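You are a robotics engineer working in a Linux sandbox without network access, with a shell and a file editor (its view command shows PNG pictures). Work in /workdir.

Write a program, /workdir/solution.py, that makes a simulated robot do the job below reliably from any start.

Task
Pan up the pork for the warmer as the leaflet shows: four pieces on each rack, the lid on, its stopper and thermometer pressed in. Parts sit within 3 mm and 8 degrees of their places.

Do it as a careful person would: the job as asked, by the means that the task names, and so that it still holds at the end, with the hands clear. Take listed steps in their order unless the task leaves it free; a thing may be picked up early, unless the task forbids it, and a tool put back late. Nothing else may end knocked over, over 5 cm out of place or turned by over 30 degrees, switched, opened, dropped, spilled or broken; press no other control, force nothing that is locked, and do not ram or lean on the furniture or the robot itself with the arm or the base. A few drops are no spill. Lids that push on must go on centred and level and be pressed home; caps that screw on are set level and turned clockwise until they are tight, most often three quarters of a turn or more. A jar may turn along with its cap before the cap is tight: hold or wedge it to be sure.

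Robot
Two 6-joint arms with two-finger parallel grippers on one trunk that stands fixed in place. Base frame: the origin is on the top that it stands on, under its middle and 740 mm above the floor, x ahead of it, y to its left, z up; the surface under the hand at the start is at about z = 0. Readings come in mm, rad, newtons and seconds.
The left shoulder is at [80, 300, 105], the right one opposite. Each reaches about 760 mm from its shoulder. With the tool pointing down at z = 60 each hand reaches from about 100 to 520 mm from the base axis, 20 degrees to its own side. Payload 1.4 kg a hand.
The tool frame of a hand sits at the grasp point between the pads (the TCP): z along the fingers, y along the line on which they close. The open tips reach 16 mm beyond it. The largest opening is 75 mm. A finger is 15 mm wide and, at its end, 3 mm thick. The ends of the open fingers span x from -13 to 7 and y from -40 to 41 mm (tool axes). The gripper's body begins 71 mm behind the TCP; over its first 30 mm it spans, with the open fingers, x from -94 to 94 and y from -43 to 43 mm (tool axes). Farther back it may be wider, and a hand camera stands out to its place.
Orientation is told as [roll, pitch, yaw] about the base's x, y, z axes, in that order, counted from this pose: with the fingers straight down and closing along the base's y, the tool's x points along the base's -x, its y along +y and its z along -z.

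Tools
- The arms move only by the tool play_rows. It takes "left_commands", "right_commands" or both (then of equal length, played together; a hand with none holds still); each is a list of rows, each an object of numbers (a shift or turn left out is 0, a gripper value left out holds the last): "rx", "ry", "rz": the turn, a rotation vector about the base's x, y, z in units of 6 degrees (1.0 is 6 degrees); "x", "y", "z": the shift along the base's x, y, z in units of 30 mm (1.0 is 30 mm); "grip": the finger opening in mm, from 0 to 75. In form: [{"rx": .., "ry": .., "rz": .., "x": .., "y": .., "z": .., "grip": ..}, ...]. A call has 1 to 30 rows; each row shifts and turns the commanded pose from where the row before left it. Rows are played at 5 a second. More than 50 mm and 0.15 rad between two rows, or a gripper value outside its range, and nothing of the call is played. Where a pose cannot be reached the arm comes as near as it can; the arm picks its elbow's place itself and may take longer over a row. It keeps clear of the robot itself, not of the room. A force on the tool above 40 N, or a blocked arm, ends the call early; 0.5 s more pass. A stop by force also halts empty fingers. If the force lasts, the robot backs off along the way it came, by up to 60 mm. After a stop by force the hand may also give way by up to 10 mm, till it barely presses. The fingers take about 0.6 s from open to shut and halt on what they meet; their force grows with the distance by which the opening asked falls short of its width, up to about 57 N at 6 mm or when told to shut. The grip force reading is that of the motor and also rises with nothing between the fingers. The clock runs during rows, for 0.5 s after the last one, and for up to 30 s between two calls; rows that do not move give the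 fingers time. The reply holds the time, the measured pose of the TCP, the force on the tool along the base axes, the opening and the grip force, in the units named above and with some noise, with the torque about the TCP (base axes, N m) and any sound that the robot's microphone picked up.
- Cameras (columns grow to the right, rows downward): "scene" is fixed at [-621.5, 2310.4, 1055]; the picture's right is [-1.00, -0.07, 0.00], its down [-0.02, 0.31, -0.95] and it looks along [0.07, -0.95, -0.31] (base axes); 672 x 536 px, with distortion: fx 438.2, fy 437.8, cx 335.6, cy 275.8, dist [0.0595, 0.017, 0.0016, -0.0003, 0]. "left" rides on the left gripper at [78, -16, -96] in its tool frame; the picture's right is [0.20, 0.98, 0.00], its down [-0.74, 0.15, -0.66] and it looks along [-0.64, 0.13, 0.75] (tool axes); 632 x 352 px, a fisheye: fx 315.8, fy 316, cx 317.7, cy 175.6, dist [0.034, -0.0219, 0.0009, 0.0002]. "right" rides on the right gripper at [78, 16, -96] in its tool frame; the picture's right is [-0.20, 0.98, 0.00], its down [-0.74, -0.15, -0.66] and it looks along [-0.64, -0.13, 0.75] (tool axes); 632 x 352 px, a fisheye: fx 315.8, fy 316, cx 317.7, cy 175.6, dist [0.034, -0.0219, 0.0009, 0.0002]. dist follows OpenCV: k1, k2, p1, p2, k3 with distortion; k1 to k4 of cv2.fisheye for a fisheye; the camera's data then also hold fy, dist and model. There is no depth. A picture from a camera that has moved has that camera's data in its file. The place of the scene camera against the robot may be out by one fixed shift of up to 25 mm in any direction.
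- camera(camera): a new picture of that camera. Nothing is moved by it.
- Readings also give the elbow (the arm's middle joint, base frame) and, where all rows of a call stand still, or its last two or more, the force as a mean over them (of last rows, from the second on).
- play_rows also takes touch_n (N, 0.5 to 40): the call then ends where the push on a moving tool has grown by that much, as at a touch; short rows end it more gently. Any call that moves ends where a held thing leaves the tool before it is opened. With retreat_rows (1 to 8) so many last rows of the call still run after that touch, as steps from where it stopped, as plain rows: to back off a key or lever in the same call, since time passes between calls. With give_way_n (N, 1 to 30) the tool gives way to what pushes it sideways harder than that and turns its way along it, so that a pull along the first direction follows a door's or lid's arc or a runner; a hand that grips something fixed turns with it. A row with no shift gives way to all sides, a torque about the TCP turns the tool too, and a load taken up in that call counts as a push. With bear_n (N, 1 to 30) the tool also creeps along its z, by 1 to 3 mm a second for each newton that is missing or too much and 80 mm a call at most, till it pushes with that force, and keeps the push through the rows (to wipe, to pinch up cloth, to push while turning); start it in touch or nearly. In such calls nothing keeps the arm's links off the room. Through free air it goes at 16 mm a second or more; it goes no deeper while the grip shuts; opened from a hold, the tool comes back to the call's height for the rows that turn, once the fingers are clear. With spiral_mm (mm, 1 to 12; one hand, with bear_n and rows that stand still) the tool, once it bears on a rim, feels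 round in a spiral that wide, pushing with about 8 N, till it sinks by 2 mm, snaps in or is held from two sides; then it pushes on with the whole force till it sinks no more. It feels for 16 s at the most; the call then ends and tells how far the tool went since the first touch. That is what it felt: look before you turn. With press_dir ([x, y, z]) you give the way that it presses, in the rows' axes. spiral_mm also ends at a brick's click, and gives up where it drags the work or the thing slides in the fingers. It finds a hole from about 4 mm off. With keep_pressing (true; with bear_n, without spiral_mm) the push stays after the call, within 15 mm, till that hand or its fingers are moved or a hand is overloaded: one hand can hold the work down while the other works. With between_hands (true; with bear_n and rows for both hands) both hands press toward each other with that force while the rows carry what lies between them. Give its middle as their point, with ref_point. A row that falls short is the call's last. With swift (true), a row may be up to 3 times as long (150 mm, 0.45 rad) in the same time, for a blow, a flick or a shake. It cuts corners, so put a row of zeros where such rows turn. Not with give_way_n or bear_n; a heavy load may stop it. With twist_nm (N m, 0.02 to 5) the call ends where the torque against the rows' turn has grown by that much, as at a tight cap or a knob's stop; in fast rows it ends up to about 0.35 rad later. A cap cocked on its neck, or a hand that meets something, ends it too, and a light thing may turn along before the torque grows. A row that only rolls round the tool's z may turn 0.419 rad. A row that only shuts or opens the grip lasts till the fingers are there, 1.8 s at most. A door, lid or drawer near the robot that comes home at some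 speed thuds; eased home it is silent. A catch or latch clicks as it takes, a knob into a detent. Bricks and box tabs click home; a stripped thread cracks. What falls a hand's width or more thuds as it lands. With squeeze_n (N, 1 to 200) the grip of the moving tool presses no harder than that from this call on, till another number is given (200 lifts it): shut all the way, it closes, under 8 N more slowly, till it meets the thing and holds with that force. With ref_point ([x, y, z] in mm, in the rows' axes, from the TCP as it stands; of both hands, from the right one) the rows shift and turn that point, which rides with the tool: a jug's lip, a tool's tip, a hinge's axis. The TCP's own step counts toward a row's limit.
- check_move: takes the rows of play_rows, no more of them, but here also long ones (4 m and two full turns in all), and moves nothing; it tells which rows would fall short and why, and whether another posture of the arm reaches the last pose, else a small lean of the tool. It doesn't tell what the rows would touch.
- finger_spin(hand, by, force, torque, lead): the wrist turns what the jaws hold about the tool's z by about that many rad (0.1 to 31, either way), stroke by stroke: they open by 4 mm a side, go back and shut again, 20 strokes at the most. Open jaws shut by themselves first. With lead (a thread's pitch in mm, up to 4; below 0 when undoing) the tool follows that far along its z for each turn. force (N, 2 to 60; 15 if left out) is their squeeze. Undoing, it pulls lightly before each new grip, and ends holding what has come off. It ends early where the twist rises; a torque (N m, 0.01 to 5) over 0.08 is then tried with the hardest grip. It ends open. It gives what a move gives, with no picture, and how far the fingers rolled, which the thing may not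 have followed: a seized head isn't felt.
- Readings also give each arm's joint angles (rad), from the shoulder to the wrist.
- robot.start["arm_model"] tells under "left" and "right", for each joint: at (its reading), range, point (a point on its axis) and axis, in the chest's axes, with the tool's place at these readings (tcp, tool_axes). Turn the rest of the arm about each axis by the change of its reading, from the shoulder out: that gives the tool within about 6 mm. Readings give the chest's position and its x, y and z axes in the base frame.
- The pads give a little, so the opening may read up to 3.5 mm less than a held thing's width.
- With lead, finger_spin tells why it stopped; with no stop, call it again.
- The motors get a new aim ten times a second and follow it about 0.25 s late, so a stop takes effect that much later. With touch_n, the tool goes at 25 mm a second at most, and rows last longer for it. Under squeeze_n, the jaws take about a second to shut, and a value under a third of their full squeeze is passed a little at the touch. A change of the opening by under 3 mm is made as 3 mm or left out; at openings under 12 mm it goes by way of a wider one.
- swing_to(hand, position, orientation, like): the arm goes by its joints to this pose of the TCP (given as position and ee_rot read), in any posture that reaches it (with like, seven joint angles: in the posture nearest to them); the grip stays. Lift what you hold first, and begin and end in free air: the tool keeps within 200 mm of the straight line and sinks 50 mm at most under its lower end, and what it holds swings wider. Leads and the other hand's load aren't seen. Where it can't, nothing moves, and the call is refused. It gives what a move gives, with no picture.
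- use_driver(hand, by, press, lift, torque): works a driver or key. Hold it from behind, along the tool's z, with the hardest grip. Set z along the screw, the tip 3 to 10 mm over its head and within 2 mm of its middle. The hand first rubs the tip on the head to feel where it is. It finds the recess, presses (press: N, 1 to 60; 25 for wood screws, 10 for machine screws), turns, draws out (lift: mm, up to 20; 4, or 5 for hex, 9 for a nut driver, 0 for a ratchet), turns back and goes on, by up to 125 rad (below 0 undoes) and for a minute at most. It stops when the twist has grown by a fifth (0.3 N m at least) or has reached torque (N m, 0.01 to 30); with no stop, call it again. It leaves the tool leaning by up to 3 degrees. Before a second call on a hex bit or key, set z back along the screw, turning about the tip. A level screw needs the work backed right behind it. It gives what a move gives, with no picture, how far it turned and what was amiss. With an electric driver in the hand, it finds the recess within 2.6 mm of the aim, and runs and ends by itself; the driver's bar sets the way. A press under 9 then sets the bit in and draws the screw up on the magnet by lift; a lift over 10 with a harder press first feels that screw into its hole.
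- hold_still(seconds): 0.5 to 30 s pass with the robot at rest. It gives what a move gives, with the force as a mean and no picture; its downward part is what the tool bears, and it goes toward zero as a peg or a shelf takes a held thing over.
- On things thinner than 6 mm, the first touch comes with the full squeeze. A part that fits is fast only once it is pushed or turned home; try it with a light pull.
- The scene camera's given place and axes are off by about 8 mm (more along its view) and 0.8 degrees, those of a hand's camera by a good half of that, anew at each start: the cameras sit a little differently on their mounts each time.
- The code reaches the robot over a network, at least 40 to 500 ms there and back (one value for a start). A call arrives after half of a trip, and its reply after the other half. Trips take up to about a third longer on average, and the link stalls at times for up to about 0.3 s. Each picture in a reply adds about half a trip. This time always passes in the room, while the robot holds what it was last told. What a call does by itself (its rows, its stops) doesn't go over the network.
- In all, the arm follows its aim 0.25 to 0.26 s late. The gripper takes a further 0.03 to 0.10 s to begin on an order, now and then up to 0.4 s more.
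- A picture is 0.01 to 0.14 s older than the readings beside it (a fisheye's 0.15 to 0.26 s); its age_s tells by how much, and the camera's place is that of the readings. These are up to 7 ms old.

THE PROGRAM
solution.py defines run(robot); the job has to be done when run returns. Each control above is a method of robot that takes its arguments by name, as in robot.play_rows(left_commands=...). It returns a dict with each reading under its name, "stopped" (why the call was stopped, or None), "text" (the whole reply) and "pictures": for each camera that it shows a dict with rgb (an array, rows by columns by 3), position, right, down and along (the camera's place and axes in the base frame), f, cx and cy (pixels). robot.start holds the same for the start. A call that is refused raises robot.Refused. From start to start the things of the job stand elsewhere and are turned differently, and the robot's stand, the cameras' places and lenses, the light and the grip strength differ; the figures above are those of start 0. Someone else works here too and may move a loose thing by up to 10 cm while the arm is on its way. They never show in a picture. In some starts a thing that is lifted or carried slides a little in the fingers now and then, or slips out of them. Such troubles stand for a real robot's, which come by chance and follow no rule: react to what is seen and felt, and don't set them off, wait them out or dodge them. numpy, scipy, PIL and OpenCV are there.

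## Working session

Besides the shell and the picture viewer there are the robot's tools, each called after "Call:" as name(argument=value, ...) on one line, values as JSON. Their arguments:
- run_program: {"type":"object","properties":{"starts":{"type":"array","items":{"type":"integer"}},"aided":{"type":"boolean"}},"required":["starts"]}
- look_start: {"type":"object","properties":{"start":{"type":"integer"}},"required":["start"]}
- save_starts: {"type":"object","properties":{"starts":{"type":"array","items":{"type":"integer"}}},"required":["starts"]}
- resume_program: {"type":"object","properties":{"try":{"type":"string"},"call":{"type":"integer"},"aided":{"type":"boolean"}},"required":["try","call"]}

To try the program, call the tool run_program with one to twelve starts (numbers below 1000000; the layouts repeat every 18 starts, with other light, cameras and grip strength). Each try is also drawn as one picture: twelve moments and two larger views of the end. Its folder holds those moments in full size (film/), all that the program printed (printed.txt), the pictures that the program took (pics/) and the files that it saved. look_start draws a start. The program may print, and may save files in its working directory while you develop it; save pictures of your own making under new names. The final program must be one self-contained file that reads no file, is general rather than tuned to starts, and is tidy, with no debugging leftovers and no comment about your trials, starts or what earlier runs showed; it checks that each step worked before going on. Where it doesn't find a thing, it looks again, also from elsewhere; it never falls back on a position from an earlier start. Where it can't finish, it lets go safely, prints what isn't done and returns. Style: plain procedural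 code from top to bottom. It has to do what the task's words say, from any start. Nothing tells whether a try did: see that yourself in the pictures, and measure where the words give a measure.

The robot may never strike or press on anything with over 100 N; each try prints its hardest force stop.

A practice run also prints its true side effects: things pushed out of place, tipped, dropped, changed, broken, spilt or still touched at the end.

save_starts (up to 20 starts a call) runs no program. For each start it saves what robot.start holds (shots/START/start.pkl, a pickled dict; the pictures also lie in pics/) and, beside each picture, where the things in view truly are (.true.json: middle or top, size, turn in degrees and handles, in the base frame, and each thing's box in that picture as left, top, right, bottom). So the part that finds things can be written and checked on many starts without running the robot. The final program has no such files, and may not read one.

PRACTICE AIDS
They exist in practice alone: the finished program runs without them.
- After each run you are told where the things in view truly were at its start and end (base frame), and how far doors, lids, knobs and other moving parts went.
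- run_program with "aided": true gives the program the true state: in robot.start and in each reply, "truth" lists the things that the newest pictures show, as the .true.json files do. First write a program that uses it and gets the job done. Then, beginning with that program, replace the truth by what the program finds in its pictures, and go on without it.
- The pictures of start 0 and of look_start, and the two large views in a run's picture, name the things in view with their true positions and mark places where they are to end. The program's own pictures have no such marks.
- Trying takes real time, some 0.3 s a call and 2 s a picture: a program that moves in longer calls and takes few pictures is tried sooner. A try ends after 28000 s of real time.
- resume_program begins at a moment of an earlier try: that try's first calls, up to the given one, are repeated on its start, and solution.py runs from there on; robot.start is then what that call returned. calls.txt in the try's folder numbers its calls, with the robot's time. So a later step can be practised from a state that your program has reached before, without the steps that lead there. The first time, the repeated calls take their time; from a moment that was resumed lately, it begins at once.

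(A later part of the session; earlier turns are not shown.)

```bash
cd /workdir; cat src/c_fit.py src/e_filter.py
```

```text
# ------------------------------------------------------------------ fitting a model to a picture

NEAR = np.array([5, 5, 7, 2 * DEG, 2 * DEG, 3 * DEG])


def carry_edges(pose, edges):
    directions = edges[:, 3:12].reshape(-1, 3, 3) @ pose[:3, :3].T
    return np.hstack([carry(pose, edges[:, :3]), directions.reshape(-1, 9), edges[:, 12:]])


def edges_of(kind, pose, camera):
    """The model's edges in the table frame, with the outline that its round bodies show to this camera."""
    return carry_edges(pose, np.vstack([kind.edges] + outline(kind, (inverse(pose) @ camera)[:3, 3])))


def outline(kind, eye):
    """Edge samples round the union of the model's convex bodies, as seen from eye."""
    ahead = unit(-eye)
    across = unit(np.cross(ahead, np.eye(3)[np.argmin(np.abs(ahead))]))
    plane = np.stack([across, np.cross(ahead, across)], 1)
    rims = []
    for body in kind.bodies:
        depths = (body - eye) @ ahead / length(eye)
        flat = np.float32((body - eye) @ plane / depths[:, None])
        order = cv2.convexHull(flat, returnPoints=False)[:, 0]
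        order = np.r_[order, order[0]]
        rims.append((flat[order], depths[order]))
    parts = []
    for flat, depths in rims:
        part = strip(flat @ plane.T, kind.spacing, bright=0 if kind.channel == GREY else -1, up=ahead, channel=kind.channel)
        ends = np.r_[0, np.cumsum(length(np.diff(flat, axis=0)))]
        depth = np.interp((np.arange(len(part)) + 0.5) * ends[-1] / len(part), ends, depths)
        clear = np.ones(len(part), bool)
        for other, _ in rims:
            if other is not flat:
                clear &= [cv2.pointPolygonTest(other, point, True) < -0.3 for point in (part[:, :3] @ plane).tolist()]
        part[:, :3] = eye + (part[:, :3] - eye) * depth[:, None]
        parts.append(part[clear])
    return parts


def sample(image, pixels):
    flat = np.float32(pixels).reshape(len(pixels), -1, 2)
    return cv2.remap(image, flat, None, cv2.INTER_LINEAR, borderMode=cv2.BORDER_REPLICATE).reshape(pixels.shape[:-1])


def in_picture(view, points):
    """Which points lie in the part of the picture that the fingers leave free."""
    pixels = project(carry(inverse(view.camera), points))
    inside = np.all((pixels > 0) & (pixels < [WIDTH - 1, HEIGHT - 1]), -1)
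    columns, rows = np.moveaxis(np.where(inside[..., None], pixels, 0).round().astype(int), -1, 0)
    return inside & view.free[rows, columns]


def facing(view, edges):
    back = unit(view.camera[:3, 3] - edges[:, :3])
    return (np.sum(back * edges[:, 9:12], 1) >= 0) & (length(np.cross(back, edges[:, 3:6])) > 0.2)


def in_sight(view, edges, screens=(), backdrops=()):
    """Which edge samples face the camera, lie in the picture, are behind no screen and before no backdrop."""
    back = view.camera[:3, 3] - edges[:, :3]
    seen = facing(view, edges) & in_picture(view, edges[:, :3]) & (length(back) > 45)
    for solids, steps in ((screens, np.r_[0, np.geomspace(4, 260, 24)]), (backdrops, -np.arange(5, 200, 12))):
        if len(solids) and seen.any():
            steps = np.minimum(steps, length(back[seen])[:, None] - 30)
            rays = edges[seen, None, :3] + steps[..., None] * unit(back[seen])[:, None]
            seen[seen] = distance_to(solids, rays, 1).min(1) > 1
    return seen


def profiles(view, edges, centre, reach):
    """How strongly each edge shows at half-pixel steps across it, and how a change of pose moves it."""
    into_camera = inverse(view.camera)
    points = edges[:, :3]
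    pixels = project(carry(into_camera, points))
    slopes = np.stack([project(carry(into_camera, points + step)) - pixels for step in np.eye(3)], 1)
    along = unit(np.einsum("ni,nij->nj", edges[:, 3:6], slopes))
    across = along[:, ::-1] * [1, -1]
    gradient = np.einsum("nij,nj->ni", slopes, across)
    offsets = np.arange(-reach, reach + 0.1, 0.5)
    is_bar = edges[:, 12] > 0
    half_width = np.where(is_bar, np.maximum(length(gradient) * edges[:, 12], 0.9), 0)
    sides = np.stack([-half_width + 0.8, -half_width - 0.8, half_width + 0.8, half_width - 0.8], 1)
    spots = (pixels[:, None, None, None] + (sides[:, :, None] + offsets)[..., None, None] * across[:, None, None, None]
             + np.array([-1.5, 0, 1.5])[:, None] * along[:, None, None, None])
    values = np.zeros(spots.shape[:3])
    for channel in np.unique(edges[:, 13]).astype(int):
        chosen = edges[:, 13] == channel
        values[chosen] = sample(view.images[channel], spots[chosen]).mean(-1)
    rise, fall = values[:, 0] - values[:, 1], values[:, 3] - values[:, 2]
    sign = np.sign(np.sum(gradient * edges[:, 6:9], 1))[:, None]
    strength = np.where(is_bar[:, None], (rise + fall) / 2 - np.abs(rise - fall) / 4,
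                        np.where(sign == 0, np.abs(rise), rise * sign))
    return strength, np.hstack([gradient, np.cross(points - centre, gradient)])


def peaks(strength):
    """Offsets in pixels and weights of the local maxima of each profile."""
    before, here, after = strength[:, :-2], strength[:, 1:-1], strength[:, 2:]
    is_peak = (here >= before) & (here > after) & (here > 0.025)
    offsets = (np.arange(here.shape[1]) - (here.shape[1] - 1) / 2) / 2
    offsets = offsets + 0.25 * (before - after) / np.minimum(before - 2 * here + after, -1e-6)
    return np.where(is_peak, offsets, 0), np.where(is_peak, np.tanh(here / 0.12), 0)


def best_guess(strength, jacobian, spread):
    """The change of pose, drawn from its spread, that puts the most samples on edges."""
    random = np.random.default_rng(0)
    root, rows = np.linalg.cholesky(spread), np.arange(len(strength))
    response = np.float32(np.pad(np.tanh(np.maximum(strength, 0) / 0.15), ((0, 0), (1, 1))))
    middle = response.shape[1] // 2
    chosen = np.zeros((1, 6))
    for size, count in ((1.1, 1500), (0.45, 60), (0.2, 50), (0.08, 40)):
        smooth = cv2.GaussianBlur(response, (0, 1), max(size * middle / 16, 1), sigmaY=0.01)
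        draws = np.vstack([chosen, (chosen + size * random.normal(size=(count, len(chosen), 6))).reshape(-1, 6)])
        columns = np.clip(np.rint(2 * draws @ (jacobian @ root).T).astype(int) + middle, 0, 2 * middle)
        scores = smooth[rows, columns].mean(1) - 0.002 * length(draws) ** 2
        chosen = draws[np.argsort(-scores)[:10]]
    return root @ chosen[0]


def fit(view, kind, expected, spread, hidden_by=(), start=None):
    """Fit a model near its expected pose, or near start; gives the pose, its spread and how well it matched.

    score is the part of the visible edges that was found beyond chance, share the part that was visible.
    """
    pose, firmness = expected if start is None else start, np.linalg.inv(spread)
    for stage, width in enumerate((0, 1.5, 1.0, 0.7)):
        edges = edges_of(kind, pose, view.camera)
        if stage < 2 or kind.bodies:
            seen = in_sight(view, edges, *hidden_by)
        if seen.sum() < 12:
            return Record(pose=expected, score=0.0, share=0.0, surprise=0.0)
        share, edges = seen.sum() / max(facing(view, edges).sum(), seen.sum()), edges[seen]
        if stage == 0:
            jacobian = profiles(view, edges, pose[:3, 3], 0)[1]
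            near = spread if start is None else np.linalg.inv(firmness + np.diag(NEAR ** -2.0))
            reach = np.ceil(min(3 * np.percentile(np.sqrt(np.sum(jacobian @ near * jacobian, 1)), 80), 30))
            if reach > 3:
                pose = nudge(pose, best_guess(*profiles(view, edges, pose[:3, 3], reach), near))
            continue
        slack = np.hypot(1, kind.roughness * FOCAL[0] / np.median(length(edges[:, :3] - view.camera[:3, 3])))
        width *= slack
        reach = np.ceil(5 * width)
        strength, jacobian = profiles(view, edges, pose[:3, 3], reach)
        offsets, weights = peaks(strength)
        so_far, step = difference(pose, expected), np.zeros(6)
        for _ in range(4):
            belief = weights * np.exp(-0.5 * ((offsets - (jacobian @ step)[:, None]) / width) ** 2)
            total = belief.sum(1)
            trust = total / (total + 0.15) / slack ** 2
            target = np.sum(belief * offsets, 1) / (total + 1e-9)
            information = firmness + jacobian.T @ (jacobian * trust[:, None])
            step = np.linalg.solve(information, jacobian.T @ (trust * target) - firmness @ so_far)
        pose = nudge(pose, step)
    chance = min(weights.sum(1).mean() * 1.25 * width / (reach - 0.5), 0.8)
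    step = difference(pose, expected)
    return Record(pose=pose, spread=np.linalg.inv(information), step=step, surprise=step @ firmness @ step,
                  score=(belief.max(1).mean() - chance) / (1 - chance), share=share, edges=edges, found=belief.max(1))


def best_twin(view, kind, pose, hidden_by):
    """Of a pose and those in which the thing looks much the same, the move to the one that matches best, and its fit."""
    moves = [np.eye(4), *kind.twins]
    fits = [fit(view, kind, pose @ move, np.diag(NEAR / 5) ** 2, hidden_by) for move in moves]
    return max(zip(moves, fits), key=lambda pair: pair[1].score * pair[1].share ** 0.1)


# ------------------------------------------------------------------ the estimate of arms and things

# An arm's errors: joint offsets, joint give per N m, a drift that fades with posture, and its mount.
OFFSETS, GIVE, DRIFT, BASE = slice(0, 6), slice(6, 12), slice(12, 18), slice(18, 24)
USUAL_ERRORS = np.r_[np.r_[np.zeros(6), 0, 0.06, 0, 0.15, 0.75, 0, np.zeros(6)] * DEG, 2.8, 0, -1, 0, -0.87 * DEG, 0]
ERROR_SIZES = np.r_[np.r_[0.6, 0.6, 0.7, 2.7, 1.8, 2.7, 0.001, 0.03, 0.03, 0.2, 0.25, 0.3,
                          0.1, 0.08, 0.1, 0.15, 0.15, 0.15] * DEG, 11, 4, 4, np.array([0.3, 0.55, 0.1]) * DEG]
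BACKLASH = np.array([0.14, 0, 0, 0, 0.04, 0.04]) * DEG
MOUNT_SIZES = np.array([6, 5, 6, 0.5 * DEG, 0.5 * DEG, 0.5 * DEG])


def new_world(robot):
    arms = {hand: Record(hand=hand, errors=USUAL_ERRORS.copy(), slot=slice(24 * index, 24 * index + 24),
                         camera=camera_mount(hand), mount_spread=np.diag(MOUNT_SIZES ** 2), mounted=False, held=None,
                         joints=np.zeros(6), last_look=np.zeros(6), slack=np.zeros(6), failures=[])
            for index, hand in enumerate(SIDE)}
    world = Record(robot=robot, arms=arms, things=[], spread=np.diag(np.tile(ERROR_SIZES, 2) ** 2),
                   unexplored=[], random=np.random.default_rng(0))
    note(world, robot.start)
    return world


def note(world, reply):
    """Take in the readings of a reply."""
    world.clock = reply["clock"]
    for hand, arm in world.arms.items():
        joints = np.delete(reply[hand + "_joint angles"], 2)
        arm.slack = np.clip(arm.slack - (joints - arm.joints), -BACKLASH, BACKLASH)
        arm.joints, arm.opening = joints, reply[hand + "_grip_width"]
        if arm.held:
            move(world, arm.held, tool_pose(arm) @ arm.held.grip)
    return reply


def riders(world, thing):
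    """The things that have been put on or into this one."""
    direct = [other for other in world.things if other.place and other.place.parent is thing]
    return direct + [rider for other in direct for rider in riders(world, other)]


def move(world, thing, pose):
    """Give a thing a new pose; what it carries goes along."""
    change = pose @ inverse(thing.pose)
    for moved in [thing, *riders(world, thing)]:
        moved.pose = change @ moved.pose


def joint_errors(arm, joints, load=None):
    load = (arm.held.kind.mass if arm.held else 0.0) if load is None else load
    return arm.errors[OFFSETS] + arm.errors[DRIFT] + arm.errors[GIVE] * weight_torques(arm.hand, links(arm.hand, joints), load)


def mount_error(arm):
    return nudge(mount(arm.hand), arm.errors[BASE]) @ inverse(mount(arm.hand))


def true_links(arm, joints):
    """Where the links truly are at these joint readings."""
    return mount_error(arm) @ links(arm.hand, joints + joint_errors(arm, joints))


def tool_pose(arm):
    return true_links(arm, arm.joints + arm.slack)[6]


def joints_for(arm, tool):
    """The joint readings at which the tool truly has this pose."""
    joints = solve_joints(arm.hand, inverse(mount_error(arm)) @ tool)
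    return joints - joint_errors(arm, joints)


def turned_spread(pose, sizes):
    """The spread in table axes of errors whose sizes are given along the pose's heading."""
    axes = np.kron(np.eye(2), turn(2, heading(pose))[:3, :3])
    return axes @ np.diag(np.square(sizes)) @ axes.T


def add_thing(world, kind):
    count = len(world.spread)
    world.spread = np.pad(world.spread, (0, 6))
    world.things.append(Record(kind=kind, slot=slice(count, count + 6), pose=None, place=None, seen=False, checked=False,
                               handled=False, covered=False, snapped=False, corrections=0,
                               odds=np.float64(ROLLS == 0), shape_odds=1.0, lay=np.full(3, np.inf)))
    return world.things[-1]


def forget(world, thing, pose, sizes):
    """Start a thing's estimate anew at this pose."""
    thing.pose, thing.checked = pose, False
    world.spread[thing.slot] = world.spread[:, thing.slot] = 0
    world.spread[thing.slot, thing.slot] = turned_spread(pose, sizes)


def loosen(world, thing, sizes):
    world.spread[thing.slot, thing.slot] += turned_spread(thing.pose, sizes)


def solids(things):
    return [(thing.pose, thing.kind.slabs) for thing in things if thing.pose is not None]


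def blinds(world, thing):
    """The solids that may hide a thing, and those against which its outline would not show."""
    others = [other for other in world.things if other is not thing]
    return (solids(other for other in others if other.kind.opaque),
            solids(other for other in others if other.kind.channel == thing.kind.channel != GREY))


def aim(world, view):
    """Bring a view's camera pose up to date; the drift of other postures is forgotten on the way."""
    arm = view.arm
    kept = np.exp(-length(view.joints - arm.last_look) / 1.2)
    arm.last_look = view.joints
    arm.errors[DRIFT] *= kept
    index = np.arange(arm.slot.start, arm.slot.stop)[DRIFT]
    world.spread[index] *= kept
    world.spread[:, index] *= kept
    world.spread[index, index] += (1 - kept ** 2) * ERROR_SIZES[DRIFT] ** 2
    view.camera = true_links(arm, view.joints)[6] @ arm.camera


def arm_effect(world, arm, joints, point):
    """How the errors of the estimate shift and turn a point that rides with the hand."""
    frames = true_links(arm, joints)
    axes = joint_axes(arm.hand, frames)
    by_joint = np.hstack([np.cross(axes, point - frames[:6, :3, 3]), axes]).T
    by_mount = np.eye(6)
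    by_mount[:3, 3:] = np.cross(np.eye(3), point - mount(arm.hand)[:3, 3]).T
    effect = np.zeros((6, len(world.spread)))
    effect[:, arm.slot] = np.hstack([by_joint, by_joint * weight_torques(arm.hand, frames), by_joint, by_mount])
    return effect


def is_exact(kind):
    """Whether a model is so true to its thing that any view of it tells where it is."""
    return kind.roughness < 1


def fit_noise(kind, ray):
    """What a fit to one picture may be off by, for the model is not exact; most of it along the ray."""
    span = length(kind.slabs[:, 3:5] + kind.slabs[:, 6:7]).max()
    error = kind.roughness / 1.5 + length(ray) / 1500
    noise = np.diag(np.square([error] * 3 + [2 * error / span] * 2 + [error / span]))
    noise[:3, :3] += np.outer(ray, ray) * (error / span) ** 2
    return noise


def absorb(world, effect, spread, step, new_spread):
    """Kalman update: a quantity that was expected with this spread has moved by step and has new_spread."""
    gain = np.linalg.solve(spread, effect @ world.spread).T
    change = gain @ step
    world.spread -= gain @ (spread - new_spread) @ gain.T
    world.spread = (world.spread + world.spread.T) / 2
    for arm in world.arms.values():
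        arm.errors = arm.errors + change[arm.slot]
    for thing in world.things:
        if thing.pose is not None:
            thing.pose = nudge(thing.pose, change[thing.slot])


def examine(world, view, thing, start=None):
    """Fit a thing where it is expected."""
    aim(world, view)
    centre = thing.pose[:3, 3]
    effect = -arm_effect(world, view.arm, view.joints, centre)
    effect[:, thing.slot] = np.eye(6)
    spread = effect @ world.spread @ effect.T + fit_noise(thing.kind, centre - view.camera[:3, 3])
    found = fit(view, thing.kind, thing.pose, spread, blinds(world, thing), start)
    found.good = found.score > thing.kind.needed and found.share > 0.15 and found.surprise < 28
    found.effect, found.prior = effect, spread
    return found


def observe(world, view, thing, start=None):
    """Fit a thing where it is expected and, if it is there, learn from the fit."""
    found = examine(world, view, thing, start)
    if found.good:
        absorb(world, found.effect, found.prior, found.step, found.spread)
    return found


def silhouette(view, thing):
    """The spots that a piece of pork covers in the level plane through its middle, in its own frame."""
    grid = ground((0, 0), 64, 18, 0.5)[:, 68:-68]
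    pixels = project(carry(inverse(view.camera) @ thing.pose, grid))
    flesh, core = sample(view.images[FLESH], pixels), np.all(np.abs(grid[..., :2]) < (35, 12), -1)
    meat = (sample(view.images[MEAT], pixels) > 0.36) & (flesh > 0.3 * np.median(flesh[core]))
    labels = cv2.connectedComponents(cv2.morphologyEx(np.uint8(meat), cv2.MORPH_OPEN, np.ones((11, 5))))[1]
    return grid[labels == np.bincount(labels[labels > 0], minlength=2).argmax()][:, :2]


def measure_pork(world, view, thing):
    """Fit the box that all pieces fill, whatever their shape, to the sides of one and to its end under the camera."""
    aim(world, view)
    spots = silhouette(view, thing)
    if len(spots) < 5000:
        return False
    eye = (inverse(thing.pose) @ view.camera)[:3, 3]
    end = np.array([np.sign(eye[0]), 0])
    centre = (spots.min(0) + spots.max(0)) / 2 + end * (np.ptp(spots, axis=0) - PORK_BOX) / 2
    parallax = 6 * (eye[:2] - end * PORK_BOX / 2) / eye[2]
    excess = np.maximum(np.abs(np.ptp(spots, axis=0) - PORK_BOX) - (3, 1), 0)
    effect = -arm_effect(world, view.arm, view.joints, thing.pose[:3, 3])
    effect[:, thing.slot] = np.eye(6)
    effect = thing.pose[:3, :2].T @ effect[:3]
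    spread = effect @ world.spread @ effect.T + np.diag(0.8 ** 2 + parallax ** 2 + (excess / 2) ** 2 + (excess / 3) ** 4)
    absorb(world, effect, spread, centre, np.zeros((2, 2)))
    return True


def remember(world):
    return world.spread.copy(), [(item, vars(item).copy()) for item in [*world.arms.values(), *world.things]]


def recall(world, memory):
    world.spread = memory[0].copy()
    for item, fields in memory[1]:
        vars(item).update(fields)


# ------------------------------------------------------------------ pictures

FINGER = np.array([(6.7, 0, 16), (6.7, 2.6, 16), (-5.5, 0, 16), (-5.5, 2.6, 16),
                   (6.7, 0, -10.4), (6.7, 7.5, -10.4), (-27, 0, -10.4), (-27, 7.5, -10.4),
                   (6.7, 2, -53.3), (6.7, 25.5, -53.3), (-64, 2, -53.3), (-64, 25.5, -53.3),
                   (6.7, 2, -72), (6.7, 25.5, -72), (-64, 2, -72), (-64, 25.5, -72)])


def free_pixels(arm):
    """The part of the picture that the gripper does not cover."""
    free = np.ones((HEIGHT, WIDTH), np.uint8)
    parts = [FINGER[rows] * [1, side, 1] + [0, side * arm.opening / 2, 0]
             for side in (1, -1) for rows in (slice(0, 8), slice(4, 16))]
    shares = np.linspace(0, 1, 5)[:, None, None, None]
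    for corners in parts + [loop(45, 48, 0, -60, -38)[::7], loop(45, 48, 0, -75, -38)[::7]]:
        dense = (shares * corners + (1 - shares) * corners[:, None]).reshape(-1, 3)
        cv2.fillConvexPoly(free, cv2.convexHull(project(carry(inverse(arm.camera), dense)).astype(np.int32)), 0)
    return cv2.erode(free, np.ones((9, 9)), borderValue=0) > 0


def blur(image, sigma):
    return cv2.GaussianBlur(np.float32(image), (0, 0), sigma)


def spread_out(image, size):
    return cv2.dilate(image, np.ones((size, size)))


def channels(rgb):
    """Local contrast, four cuts of a redness that is blind to grey, brass and colour cast, and the meat's
    coarse and fine pattern without its glints."""
    grey, smooth = blur(rgb.mean(2), 0.5) + 12, blur(rgb, 0.7)
    redness = np.log(smooth + 12) @ np.float32([1, -1.6, 0.6])
    cast = np.median(redness[np.abs(redness - np.percentile(redness[::5], 30)) < 0.1])
    redness -= cast
    meat = blur(cv2.medianBlur(4 * np.clip(redness, 0.08, 0.24), 5), 0.7)
    red = np.maximum(smooth @ np.float32([np.exp(-cast), -1.6, 0.6]), 0)
    red *= spread_out(np.clip(4 * redness - 1.4, 0, 1), 9) / np.maximum(blur(spread_out(red, 15), 5), 15)
    flesh = blur(rgb, 1) @ np.float32([np.exp(-cast) + 0.3, -1.6, 0.6])
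    pattern = np.log(np.maximum(rgb @ np.array([1, 0, -0.7]), 0) + 15)
    return [grey / blur(grey, 12), meat, red, np.clip(-3 * redness, 0.1, 0.7), flesh,
            blur(pattern, 1.5) - blur(pattern, 10), blur(pattern, 0.8) - blur(pattern, 4)]


def take_view(world, arm):
    rgb = world.robot.camera(camera=arm.hand)["pictures"][arm.hand]["rgb"]
    view = Record(arm=arm, joints=arm.joints + arm.slack, free=free_pixels(arm), images=channels(rgb))
    aim(world, view)
    return view


def find_camera_mount(arm, view):
    """Correct the camera's place on the hand from the edges of the open fingers."""
    edges = []
    for side in (1, -1):
        corners = FINGER * [1, side, 1] + [0, side * arm.opening / 2, 0]
        far_edge = [(-5.6, side * arm.opening / 2, 15.3), (-48, side * (arm.opening / 2 + 2.2), -34.6)]
        edges += [strip(corners[[0, 1, 5, 9]], 2, bright=-side, up=(1, 0, 0)), strip(far_edge, 3, bright=side, up=(1, 0, 0))]
    on_hand = Record(camera=arm.camera, images=view.images, free=np.indices((HEIGHT, WIDTH))[0] < 295)
    starts = [None] if arm.mounted else [shift(*arm.camera[:3, :3] @ step) for step in product((-6, 6), (-6, 6), (-20, -10, 0, 10, 20))]
    found = max((fit(on_hand, model("fingers", [], edges), np.eye(4), arm.mount_spread, start=start) for start in starts),
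                key=lambda found: found.score)
    if found.score > 0.55 and found.surprise < 28:
        arm.camera, arm.mounted = inverse(found.pose) @ arm.camera, True
        arm.mount_spread = found.spread + np.diag((MOUNT_SIZES / 30) ** 2)
```

```bash
cd /workdir; cat src/d_search.py src/f_find.py src/f_roll.py src/g_space.py
```

```text
# ------------------------------------------------------------------ searching a picture

CELL, MARGIN = 6.0, 40
DIRECTIONS = np.arange(12) * np.pi / 12


def ground(centre, radius, z, cell):
    """A level square grid of points, indexed by x and then by y."""
    steps = np.arange(-radius, radius, cell) + cell / 2
    x, y = np.meshgrid(centre[0] + steps, centre[1] + steps, indexing="ij")
    return np.stack([x, y, np.full_like(x, z)], -1)


def edge_maps(view, channel, centre, radius, z):
    """Per direction and per cell of a level plane: how clearly a step up, a step down, a bar or any step shows."""
    points = ground(centre, radius, z, CELL / 2)
    seen = in_picture(view, points) & (length(points - view.camera[:3, 3]) < 750)
    flat = sample(view.images[channel], project(carry(inverse(view.camera), points)))
    dx, dy, dxx, dyy, dxy = (cv2.Sobel(flat, -1, in_y, in_x, scale=0.25)
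                             for in_x, in_y in ((1, 0), (0, 1), (2, 0), (0, 2), (1, 1)))
    slope, twist = np.hypot(dx, dy) + 1e-6, np.hypot(dxx - dyy, 2 * dxy) + 1e-6
    step_size = np.tanh(slope / 0.15) * seen
    bar_size = np.tanh(np.maximum(twist - dxx - dyy, 0) / 0.4) * seen
    maps = []
    for angle in np.float32(DIRECTIONS):
        cosine = (dx * np.cos(angle) + dy * np.sin(angle)) / slope
        double = ((dyy - dxx) * np.cos(2 * angle) - 2 * dxy * np.sin(2 * angle)) / twist
        layers = [size * np.maximum(1 - (1 - agreement) / fade, 0) for size, agreement, fade in
                  ((step_size, cosine, 0.1), (step_size, -cosine, 0.1), (bar_size, double, 0.4))]
        maps.append([cv2.dilate(layer, np.ones((4, 4)))[1::2, 1::2] for layer in layers])
    maps = np.array(maps)
    maps = np.concatenate([maps, maps[:, :2].max(1, keepdims=True)], 1)
    return np.int8(100 * (maps - 0.6 * maps.mean(0)))


def template(kind, rest):
    """About a hundred edge samples that show from anywhere above a thing."""
    if kind.sketch:
        return carry_edges(rest, np.vstack(kind.sketch))
    edges = edges_of(kind, rest, shift(z=2000))
    if kind.bodies:
        edges[len(kind.edges):, 2] = edges[len(kind.edges):, 2].mean()
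    edges = edges[edges[:, 11] >= 0]
    return edges[::max(len(edges) // 110, 1)]


def search(view, kind, rest, centre, radius, count, cache):
    """The turns and level shifts of the pose rest, within radius of centre, that best explain a picture."""
    size = 2 * round(radius / CELL)
    edges = template(kind, rest)
    levels = [(kind.channel, z) for z in np.round(edges[:, 2] / 16 + 0.01) * 16]
    for channel, z in set(levels) - set(cache):
        cache[channel, z] = edge_maps(view, channel, centre, (size / 2 + MARGIN) * CELL, z)
    normals = np.cross(edges[:, 3:6], UP)
    polarity = np.sign(np.sum(normals * edges[:, 6:9], 1))
    yaws = np.arange(0, kind.period + 0.01, 4 * DEG) if is_level(rest) else np.arange(0, 360, 12) * DEG
    scores = np.zeros((len(yaws), size, size), np.int16)
    for score, yaw in zip(scores, yaws):
        cells = np.rint(carry(turn(2, yaw), edges[:, :3])[:, :2] / CELL).astype(int) + MARGIN
        facing = np.rint((np.arctan2(normals[:, 1], normals[:, 0]) + yaw + np.pi * (polarity < 0)) * 12 / np.pi) % 24
        layers = np.where(edges[:, 12] > 0, 2, np.where(polarity == 0, 3, facing // 12))
        for (i, j), level, direction, layer in zip(cells.tolist(), levels, (facing % 12).astype(int), layers.astype(int)):
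            score += cache[level][direction, layer, i:i + size, j:j + size]
    best, best_yaw, poses = scores.max(0), yaws[scores.argmax(0)], []
    while len(poses) < count and best.max() > 15 * len(edges):
        i, j = np.unravel_index(best.argmax(), best.shape)
        x, y = centre[:2] + (np.array([i, j]) - size / 2 + 0.5) * CELL
        poses.append(shift(x, y) @ turn(2, best_yaw[i, j]) @ rest)
        best[max(i - 4, 0):i + 5, max(j - 4, 0):j + 5] = 0
    return poses


# ------------------------------------------------------------------ finding things

WANTED = [PAN, GRATE, LOW_RACK, TALL_RACK, LID, HOLDER, LEAFLET] + [PORK] * 8 + [STOPPER, THERMOMETER]
SMALL = ("pork", "stopper", "thermometer")
ON_TABLE = np.array([60, 60, 0.3, 0.1 * DEG, 0.1 * DEG, 0.5])
ASLANT = np.array([60, 60, 8, 4 * DEG, 4 * DEG, 0.5])
BELLY = np.array(list(product(np.linspace(-44, 44, 23), (-12, 0, 12), [0])))
SLOPES = (turn(1, np.arange(-26, 27, 2)[:, None] * DEG) @ turn(0, np.arange(-12, 13, 4) * DEG)).reshape(-1, 4, 4)


def supports(world, thing):
    skipped = [thing] + [arm.held for arm in world.arms.values()]
    return solids(other for other in world.things if other not in skipped and other.kind in (GRATE, PAN, LID, LOW_RACK, TALL_RACK))


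def doubt(world, thing, pose):
    """The sizes of the errors of a pose that a search has given; pork may lie aslant on an edge."""
    kind = thing.kind
    if kind is PORK:
        ends = carry(pose, np.array([(x, 0, 0) for x in np.linspace(-52, 52, 9)]))
        gaps = distance_to(supports(world, thing), ends, 5)
        level = gaps.max() < 3 or (gaps.min() > 5 and abs(pose[2, 3]) < 3)
        return np.array([12, 12, 2, 1 * DEG, 1 * DEG, 12 * DEG] if level else [12, 12, 4, 3 * DEG, 6 * DEG, 12 * DEG])
    if kind.name in SMALL:
        return np.array([12, 12, 5, 2 * DEG, 2 * DEG, 0.01] if is_level(pose) else [12, 12, 5, 4 * DEG, 4 * DEG, 15 * DEG])
    return ASLANT if thing.handled else ON_TABLE


def middle(kind, pose):
    return carry(pose, UP[None] * (kind.slabs[:, 2] + kind.slabs[:, 5]).max() / 2)[0]


def foot(kind, pose):
    """The point under a thing's origin that is level with its lowest part."""
    return np.r_[pose[:2, 3], carry(pose, np.vstack(kind.bodies))[:, 2].min() if len(kind.rests) > 1 else pose[2, 3]]


def onto_support(world, thing, pose, eye):
    """Slide a small thing along the line of sight until it stands on something."""
    if thing.kind.name not in SMALL:
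        return pose
    ray, point = middle(thing.kind, pose) - eye, foot(thing.kind, pose)
    steps = (np.arange(150, -1, -3.0) - point[2])[:, None] / ray[2] * ray
    stands = np.r_[distance_to(supports(world, thing), point + steps[:-1], 1) < 1, True]
    return shift(*steps[stands.argmax()]) @ pose


def lying_like(rest, pose):
    """The pose at the spot and with the heading of pose that has the height and the tilt of rest."""
    return shift(*pose[:2, 3], rest[2, 3]) @ turn(2, heading(pose) - heading(rest)) @ shift(*-rest[:3, 3]) @ rest


def at_rest(world, thing, pose):
    """Let a piece of pork tilt and sink until it lies as low as what is under it allows."""
    if thing.kind is not PORK:
        return pose
    flat, levels = lying_like(shift(), pose), np.arange(0, pose[2, 3] + 22, 1.0)
    gaps = distance_to(supports(world, thing), carry(flat, BELLY * [1, 1, 0])[:, None] + np.outer(levels, UP), 1)
    lifts = (np.where(gaps < 0.5, levels - gaps, 0).max(1) - carry(SLOPES, BELLY)[..., 2]).max(1)
    lowest = np.argmin(lifts + 5 * SLOPES[:, 2, 2])
    return shift(z=lifts[lowest]) @ flat @ SLOPES[lowest]


def sightings(world, view, things, centre, radius, floor=0.0):
    """Search one picture for things of these kinds; gives the fits that are worth a closer look."""
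    aim(world, view)
    cache, results = {}, []
    for thing, rest in [(thing, rest) for thing in things for rest in thing.kind.rests]:
        kind, upright = thing.kind, rest is thing.kind.rests[0]
        for pose in search(view, kind, shift(z=floor) @ rest, centre, radius, 9 if kind is PORK else 3, cache):
            pose = at_rest(world, thing, onto_support(world, thing, pose, view.camera[:3, 3]))
            effect = arm_effect(world, view.arm, view.joints, pose[:3, 3])
            spread = (effect @ world.spread @ effect.T + turned_spread(pose, doubt(world, thing, pose))
                      + fit_noise(kind, pose[:3, 3] - view.camera[:3, 3]))
            found = fit(view, kind, pose, spread, blinds(world, thing)[:1], pose if upright else None)
            if found.score < 0.6 * kind.needed or found.surprise > 20:
                continue
            if kind.twins:
                found = best_twin(view, kind, found.pose, blinds(world, thing)[:1])[1]
            score = found.score * (1 if upright else 0.85)
            if score > kind.needed and found.share > 0.35:
                results.append(Record(kind=kind, view=view, rest=pose, seen=inverse(view.camera) @ found.pose,
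                                      quality=score * np.sqrt(found.share)))
    return sorted(results, key=lambda sighting: -sighting.quality)


def headed_like(pose, like):
    return pose @ turn(2, np.pi) if pose[:3, 0] @ like[:3, 0] < 0 else pose


def seen_pose(world, sighting):
    """Where a sighting puts its thing now."""
    aim(world, sighting.view)
    return sighting.view.camera @ sighting.seen


def adopt(world, thing, sighting):
    """Start a thing's estimate from a sighting, unless another thing is there."""
    pose = seen_pose(world, sighting)
    others = solids(other for other in world.things if other is not thing and other.kind is not HOLDER)
    if distance_to(others, middle(thing.kind, pose)[None], 0)[0] < 0:
        return False
    rest = at_rest(world, thing, lying_like(sighting.rest, pose))
    forget(world, thing, rest, doubt(world, thing, rest))
    return observe(world, sighting.view, thing, pose).good


def agreement(world, views, thing):
    """Fit a thing in all views, nearest first; how much more speaks for its being there than against it."""
    ordered = sorted(views, key=lambda view: length(view.camera[:3, 3] - thing.pose[:3, 3]))
    fits = [observe(world, view, thing) for view in ordered if length(view.camera[:3, 3] - thing.pose[:3, 3]) < 680]
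    return sum(found.share * (1 if found.good else -1) for found in fits)


def sight_table(world, views, things):
    """Search what each view shows of the table."""
    kinds = list({thing.kind.name: thing for thing in things}.values())
    results = []
    for view in views:
        ahead = view.camera[:3, 2] - 0.15 * view.camera[:3, 1]
        centre = view.camera[:3, 3] + ahead * min(view.camera[2, 3] / max(-ahead[2], 0.1), 500)
        results += sightings(world, view, kinds, centre, 390)
    return sorted(results, key=lambda sighting: -sighting.quality)


def calibrate(world, landmarks, candidates):
    """Learn the arms' errors from sightings of the parts that can be told from a single picture."""
    left = candidates
    for _ in range(2):
        waiting, left = left, []
        for sighting in waiting:
            thing, memory = next(thing for thing in landmarks if thing.kind is sighting.kind), remember(world)
            if not (adopt(world, thing, sighting) if thing.pose is None
                    else observe(world, sighting.view, thing, headed_like(seen_pose(world, sighting), thing.pose)).good):
                recall(world, memory)
                left.append(sighting)
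    for thing in landmarks:
        thing.pose = None
    world.spread *= 4


def identify(world, views, things, candidates):
    """Give each thing the best of the sightings that the other views bear out."""
    for thing in things:
        for sighting in [sighting for sighting in candidates if sighting.kind is thing.kind]:
            candidates.remove(sighting)
            memory = remember(world)
            if adopt(world, thing, sighting) and agreement(world, views, thing) > 0.5:
                break
            recall(world, memory)


def choose_rest(world, views, thing):
    """A small part may have fallen over: of the ways in which it may lie, take the one that matches the views best."""
    kind, memory, outcomes = thing.kind, remember(world), []
    centre, eye = middle(kind, thing.pose), views[0].camera[:3, 3]
    rests = [turn(2, yaw) @ rest for rest in kind.rests for yaw in np.arange(0, 1 if is_level(rest) else 360, 20) * DEG]
    for rest in [None, *rests]:
        if rest is not None:
            pose = onto_support(world, thing, shift(*centre - middle(kind, rest)) @ rest, eye)
            forget(world, thing, pose, doubt(world, thing, pose) * [0.6, 0.6, 0.5, 1, 1, 1])
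        for view in views:
            observe(world, view, thing)
        match = sum(examine(world, view, thing).score for view in views) + 0.1 * (rest is None)
        outcomes.append((match - 0.1 * max(-4 - foot(kind, thing.pose)[2], 0), remember(world)))
        recall(world, memory)
    recall(world, max(outcomes, key=lambda outcome: outcome[0])[1])


# ------------------------------------------------------------------ how a piece of pork is rolled

# A piece looks much the same in all of its rests, so each piece has odds for its roll about its length.
ROLLS = np.array([0, 41, 88, 124, 180, -124, -88, -41]) * DEG
AFTER_A_TUMBLE = np.array([0, 0.08, 0.16, 0.23, 0.06, 0.23, 0.16, 0.08])
WIDTH_BY_ROLL = np.array([0, 10, 20, 27, 48, 56, 68, 76]) * DEG, (41.0, 42.3, 43.7, 44.0, 43.0, 41.4, 40.4, 38.1)
# Per roll: the top's height, the root of its arch across, its arch along, its skew, and the bend of the outline.
SHAPES = np.array([(39.1, 2.0, 2.1, 0.0, 0.0), (43.3, 2.85, 1.7, -2.0, 0.4), (42.3, 1.6, 0.9, -0.7, 1.1),
                   (45.6, 3.35, 1.3, -4.1, 0.6), (38.8, 0.95, 0.2, 0.0, 0.0)])
SHAPES = np.vstack([SHAPES, SHAPES[3:0:-1] * (1, 1, 1, -1, -1)])
SHAPE_SIZES = np.array([1.3, 0.22, 0.7, 1.2, 0.32])
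SWEEP = np.stack(np.meshgrid(np.arange(-36.0, 37), np.arange(-19.0, 20), np.arange(20.0, 54), indexing="ij"), -1)


def rolled(angle):
    return shift(z=PORK_AXIS) @ turn(0, angle) @ shift(z=-PORK_AXIS)


def likelihood(miss, sigma):
    return np.exp(-0.5 * (miss / sigma) ** 2)


def roll_odds(thing):
    odds = thing.odds * thing.shape_odds
    return odds / odds.sum()


def suspected_roll(thing):
    """The way, 1 or -1, in which a piece most likely lies rolled; 0 if it is upright."""
    return np.sign(ROLLS[roll_odds(thing).argmax()])


def tumble(thing, chance):
    thing.odds = (1 - chance) * thing.odds / thing.odds.sum() + chance * AFTER_A_TUMBLE


def top_of(views, pose):
    """Rows of x, y, the height at which two pictures of a piece match best there, and how well they do."""
    def grain(view, side):
        points = carry(inverse(view.camera) @ pose @ shift(y=side), SWEEP.reshape(len(SWEEP), -1, 3))
        return sample(view.images[GRAIN], project(points)).reshape(SWEEP.shape[:3])

    def match(first, second):
        both, one, other = (cv2.blur(values, (5, 13)) for values in (first * second, first ** 2, second ** 2))
        return cv2.blur(both / np.sqrt(one * other + 1e-7), (3, 5))[6:-6, 3:-3].reshape(-1, SWEEP.shape[2])

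    reference = grain(views[0], 0)
    matches = max((match(reference, grain(views[1], side)) for side in range(-2, 3)), key=lambda rows: rows.max(1).mean())
    weights = np.exp(60 * np.float64(matches))
    return np.c_[SWEEP[6:-6, 3:-3, 0, :2].reshape(-1, 2), weights @ SWEEP[0, 0, :, 2] / weights.sum(1), matches.max(1)]


def bend_of(spots):
    """Seen from above, the ends of a rolled piece bend toward its flat side."""
    x, y = (spots - spots.mean(0)).T
    return (y - x * (x @ y) / (x @ x)) @ x ** 2 / (x @ x)


def note_shape(world, views, thing):
    """Judge a piece's roll by its shape in two pictures from above; one that is found at a new spot may have tumbled."""
    tumble(thing, 0.1 if length(thing.pose[:3, 3] - thing.lay) > 20 else 0.005)
    thing.lay = thing.pose[:3, 3]
    for view in views:
        aim(world, view)
    x, y, heights, matches = (top_of(views, thing.pose) / (30, 15, 1, 1)).T
    terms, misses = np.c_[x ** 0, -y ** 2, -x ** 2, y ** 3, x, y, x * y], heights - np.median(heights)
    for width in (6, 3, 1.5, 1.5):
        trust = matches ** 2 / np.hypot(1, misses / width)
        surface = np.linalg.lstsq(terms * trust[:, None], heights * trust, rcond=None)[0]
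        misses = heights - terms @ surface
    if matches.mean() > 0.6:
        bend = np.mean([bend_of(silhouette(view, thing)) for view in views])
        shape = np.r_[surface[0], np.sqrt(max(surface[1], 0.5)), surface[2:4], bend]
        thing.shape_odds = np.prod((1 + ((shape - SHAPES) / SHAPE_SIZES) ** 2 / 6) ** -3.5, 1)


def note_pinch(arm, thing):
    """A piece is a little wider or narrower between the fingers as it is rolled against them."""
    _, y, z = (inverse(thing.pose) @ tool_pose(arm))[:3, 1]
    widths = np.interp(np.arcsin(np.abs(np.sin(ROLLS - np.arctan2(z, y)))), *WIDTH_BY_ROLL)
    thing.odds = thing.odds * (likelihood(arm.opening - widths, 0.7) + 0.004)


def note_tipping(thing, angle):
    """A piece that is let go rolls into a rest close by."""
    chances = likelihood((ROLLS[:, None] - angle - ROLLS + np.pi) % (2 * np.pi) - np.pi, 25 * DEG)
    thing.odds, thing.shape_odds = roll_odds(thing) @ (chances / chances.sum(1, keepdims=True)), 1.0
# ------------------------------------------------------------------ free space

WALL_X = 768.0
TABLE = (shift(), np.array([slab(1500, 1500, 0, -500, 0)]))
WALL = (shift(WALL_X), np.array([slab(500, 1500, 0, 0, 1500, 500)]))
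FIXTURES = [(shift(), np.array([slab(55, 55, 55, 0, 110), slab(32, 32, 32, 0, 900)]))]
FIXTURES += [(mount(hand), np.array([slab(100, 36, 0, -105, -98), slab(40, 40, 40, -105, 35), slab(85, 85, 85, -30, 45)])) for hand in SIDE]
UPPER_ARM_BALLS = [(1, 0, 0, z, 36) for z in (70, 105, 140, 175, 210)]
ARM_BALLS = ([(2, 0, 0, 0, 42)] + [(2, -60, 0, z, 34) for z in (45, 95, 145, 195, 245)]
             + [(3, 0, 0, 37, 36), (4, 0, 0, 0, 36), (5, 0, 0, 42, 32)])
LEVERS = np.array([400, 400, 350, 230, 190, 130])
MARGIN_ON_THE_WAY, BENT_ELBOW = 18.0, 0.75


def hand_balls(arm, opening):
    """Balls that fill the gripper and its camera, as rows of link, x, y, z and radius."""
    balls = [(x, y, -86, 16) for x in (-9, -32, -55, -78) for y in (-27, 0, 27)] + [(25, 0, -105, 18), (55, 0, -112, 18)]
    balls += [(*carry(arm.camera, np.array([[x, y, -12]]))[0], 13) for x in (-9, 9) for y in (-9, 9)]
    for z in (14.5, 10, 5, 0, -6, -13, -21, -30, -40, -51, -63):
        back, radius = (np.interp(-z, (-16, 10.4, 53.3), values) for values in ((-5.5, -27, -64), (1.3, 3.8, 12.7)))
        count = round((6.7 - back) / max(2 * radius, 5) + 0.5)
        balls += [(x, side * (opening / 2 + radius), z, radius) for side in (1, -1)
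                  for x in np.linspace(back + radius, 6.7 - radius, count)]
    return np.insert(balls, 0, 6, axis=1)


def hull(kind):
    """Points on the edges of a thing's slabs."""
    spacing = np.clip(kind.slabs[:, 3:5].max() / 6, 8, 18)
    return np.vstack([strip(loop(half_x + corner, half_y + corner, corner, z + side * half_z, x, y), spacing)[:, :3]
                      for x, y, z, half_x, half_y, half_z, corner, _ in kind.slabs for side in (-1, 1)])


def placed_balls(frames, balls):
    balls = np.array(balls, float)
    frames = frames[..., balls[:, 0].astype(int), :3, :]
    return np.einsum("...ij,...j->...i", frames[..., :3], balls[:, 1:4]) + frames[..., 3], balls[:, 4]


def obstacles(world, skip=None):
    return [TABLE, WALL] + FIXTURES + solids(thing for thing in world.things if thing is not skip) + world.unexplored


def other_arm(world, arm):
    return world.arms["left" if arm.hand == "right" else "right"]


def as_solid(arm):
    balls = UPPER_ARM_BALLS + ARM_BALLS + [(6, x, 0, z, 48) for x, z in ((-55, -75), (0, -75), (65, -100), (-10, -20))]
    centres, radii = placed_balls(true_links(arm, arm.joints), balls)
    return shift(), np.array([slab(r, r, r, z - r, z + r, x, y) for (x, y, z), r in zip(centres, radii)])


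def clearance(arm, joints, around, opening, load=None):
    """The gap that the arm, and the points of a load in its tool frame, leave at each of these postures."""
    balls = [ARM_BALLS, hand_balls(arm, opening)]
    if load is not None:
        balls.append(np.c_[np.full(len(load), 6), load, np.zeros(len(load))])
    gaps, beyond_robot = [], [solid for solid in around if not any(solid is fixture for fixture in FIXTURES)]
    for batch in np.array_split(joints, len(joints) // 100 + 1):
        frames = true_links(arm, batch)
        centres, radii = placed_balls(frames, np.vstack(balls))
        gap = distance_to(around, centres, 62)
        own, own_radii = placed_balls(frames, UPPER_ARM_BALLS)
        hand = slice(len(ARM_BALLS), None)
        gap[:, hand] = np.minimum(gap[:, hand], (length(centres[:, hand, None] - own[:, None]) - own_radii).min(-1))
        gaps.append(np.hstack([gap - radii, distance_to(beyond_robot, own, 62) - own_radii]).min(-1))
    return np.concatenate(gaps)


def like_failures(arm, tools):
    """How much these poses of the tool resemble those in which something went wrong."""
    return sum(np.exp(-np.sum(((tools - failed)[..., :3, :] / [0.4, 0.4, 0.4, 100]) ** 2, (-2, -1))) for failed in arm.failures)


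def load_of(arm):
    return carry(arm.held.grip, hull(arm.held.kind)) if arm.held else None


def route(world, arm, goal, opening):
    """Postures from the present one to goal whose straight connections are free and keep a load level."""
    around = obstacles(world, arm.held) + [as_solid(other_arm(world, arm))]
    ends, load, opening = np.array([arm.joints, goal]), load_of(arm), max(opening, arm.opening)
    end_gaps = clearance(arm, ends, around, opening, load) - 1.5

    def tilts(joints):
        return np.arccos(np.clip((links(arm.hand, joints)[:, 6] @ arm.held.grip)[:, 2, 2], -1, 1))

    def free(joints):
        needed = np.minimum((end_gaps + 0.08 * length((joints[:, None] - ends) * LEVERS)).min(1), MARGIN_ON_THE_WAY)
        level = tilts(joints) < tilts(ends).max() + leeway * arm.held.kind.sway if arm.held else True
        return level & (clearance(arm, joints, around, opening, load) > needed)

    def connected(first, second):
        return free(np.linspace(first, second, int(length((second - first) * LEVERS) / 12) + 2)).all()

    for leeway, count, power in ((1, 400, 1), (1, 2000, 2), (2, 2000, 2), (3, 2000, 2)):
        if connected(*ends):
            return ends
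        shares = np.clip(world.random.uniform(-0.3, 1.3, (count, 1)), 0, 1)
        strays = world.random.normal((0, -0.2, -0.1, 0, 0, 0), 0.35, (count, 6)) * world.random.uniform(0.2, 1.3, (count, 1))
        vias = ends[0] + shares * (ends[1] - ends[0]) + strays
        vias = vias[(joint_room(vias) > 0.08) & (vias[:, 2] > min(BENT_ELBOW, *ends[:, 2]))]
        nodes = np.vstack([ends, vias[free(vias)][:90 * power]])
        costs, checked = (length((nodes[:, None] - nodes) * LEVERS) + 80) ** power, set()
        while len(checked) < 300:
            totals, previous = dijkstra(costs, indices=1, return_predecessors=True)
            if np.isinf(totals[0]):
                break
            path = [0]
            while path[-1] != 1:
                path.append(previous[path[-1]])
            for edge in set(zip(path, path[1:])) - checked:
                checked.add(edge)
                if not connected(*nodes[list(edge)]):
                    costs[edge] = costs[edge[::-1]] = np.inf
                    break
            else:
                return nodes[path]
    raise Setback("no free way for the " + arm.hand + " arm")
```

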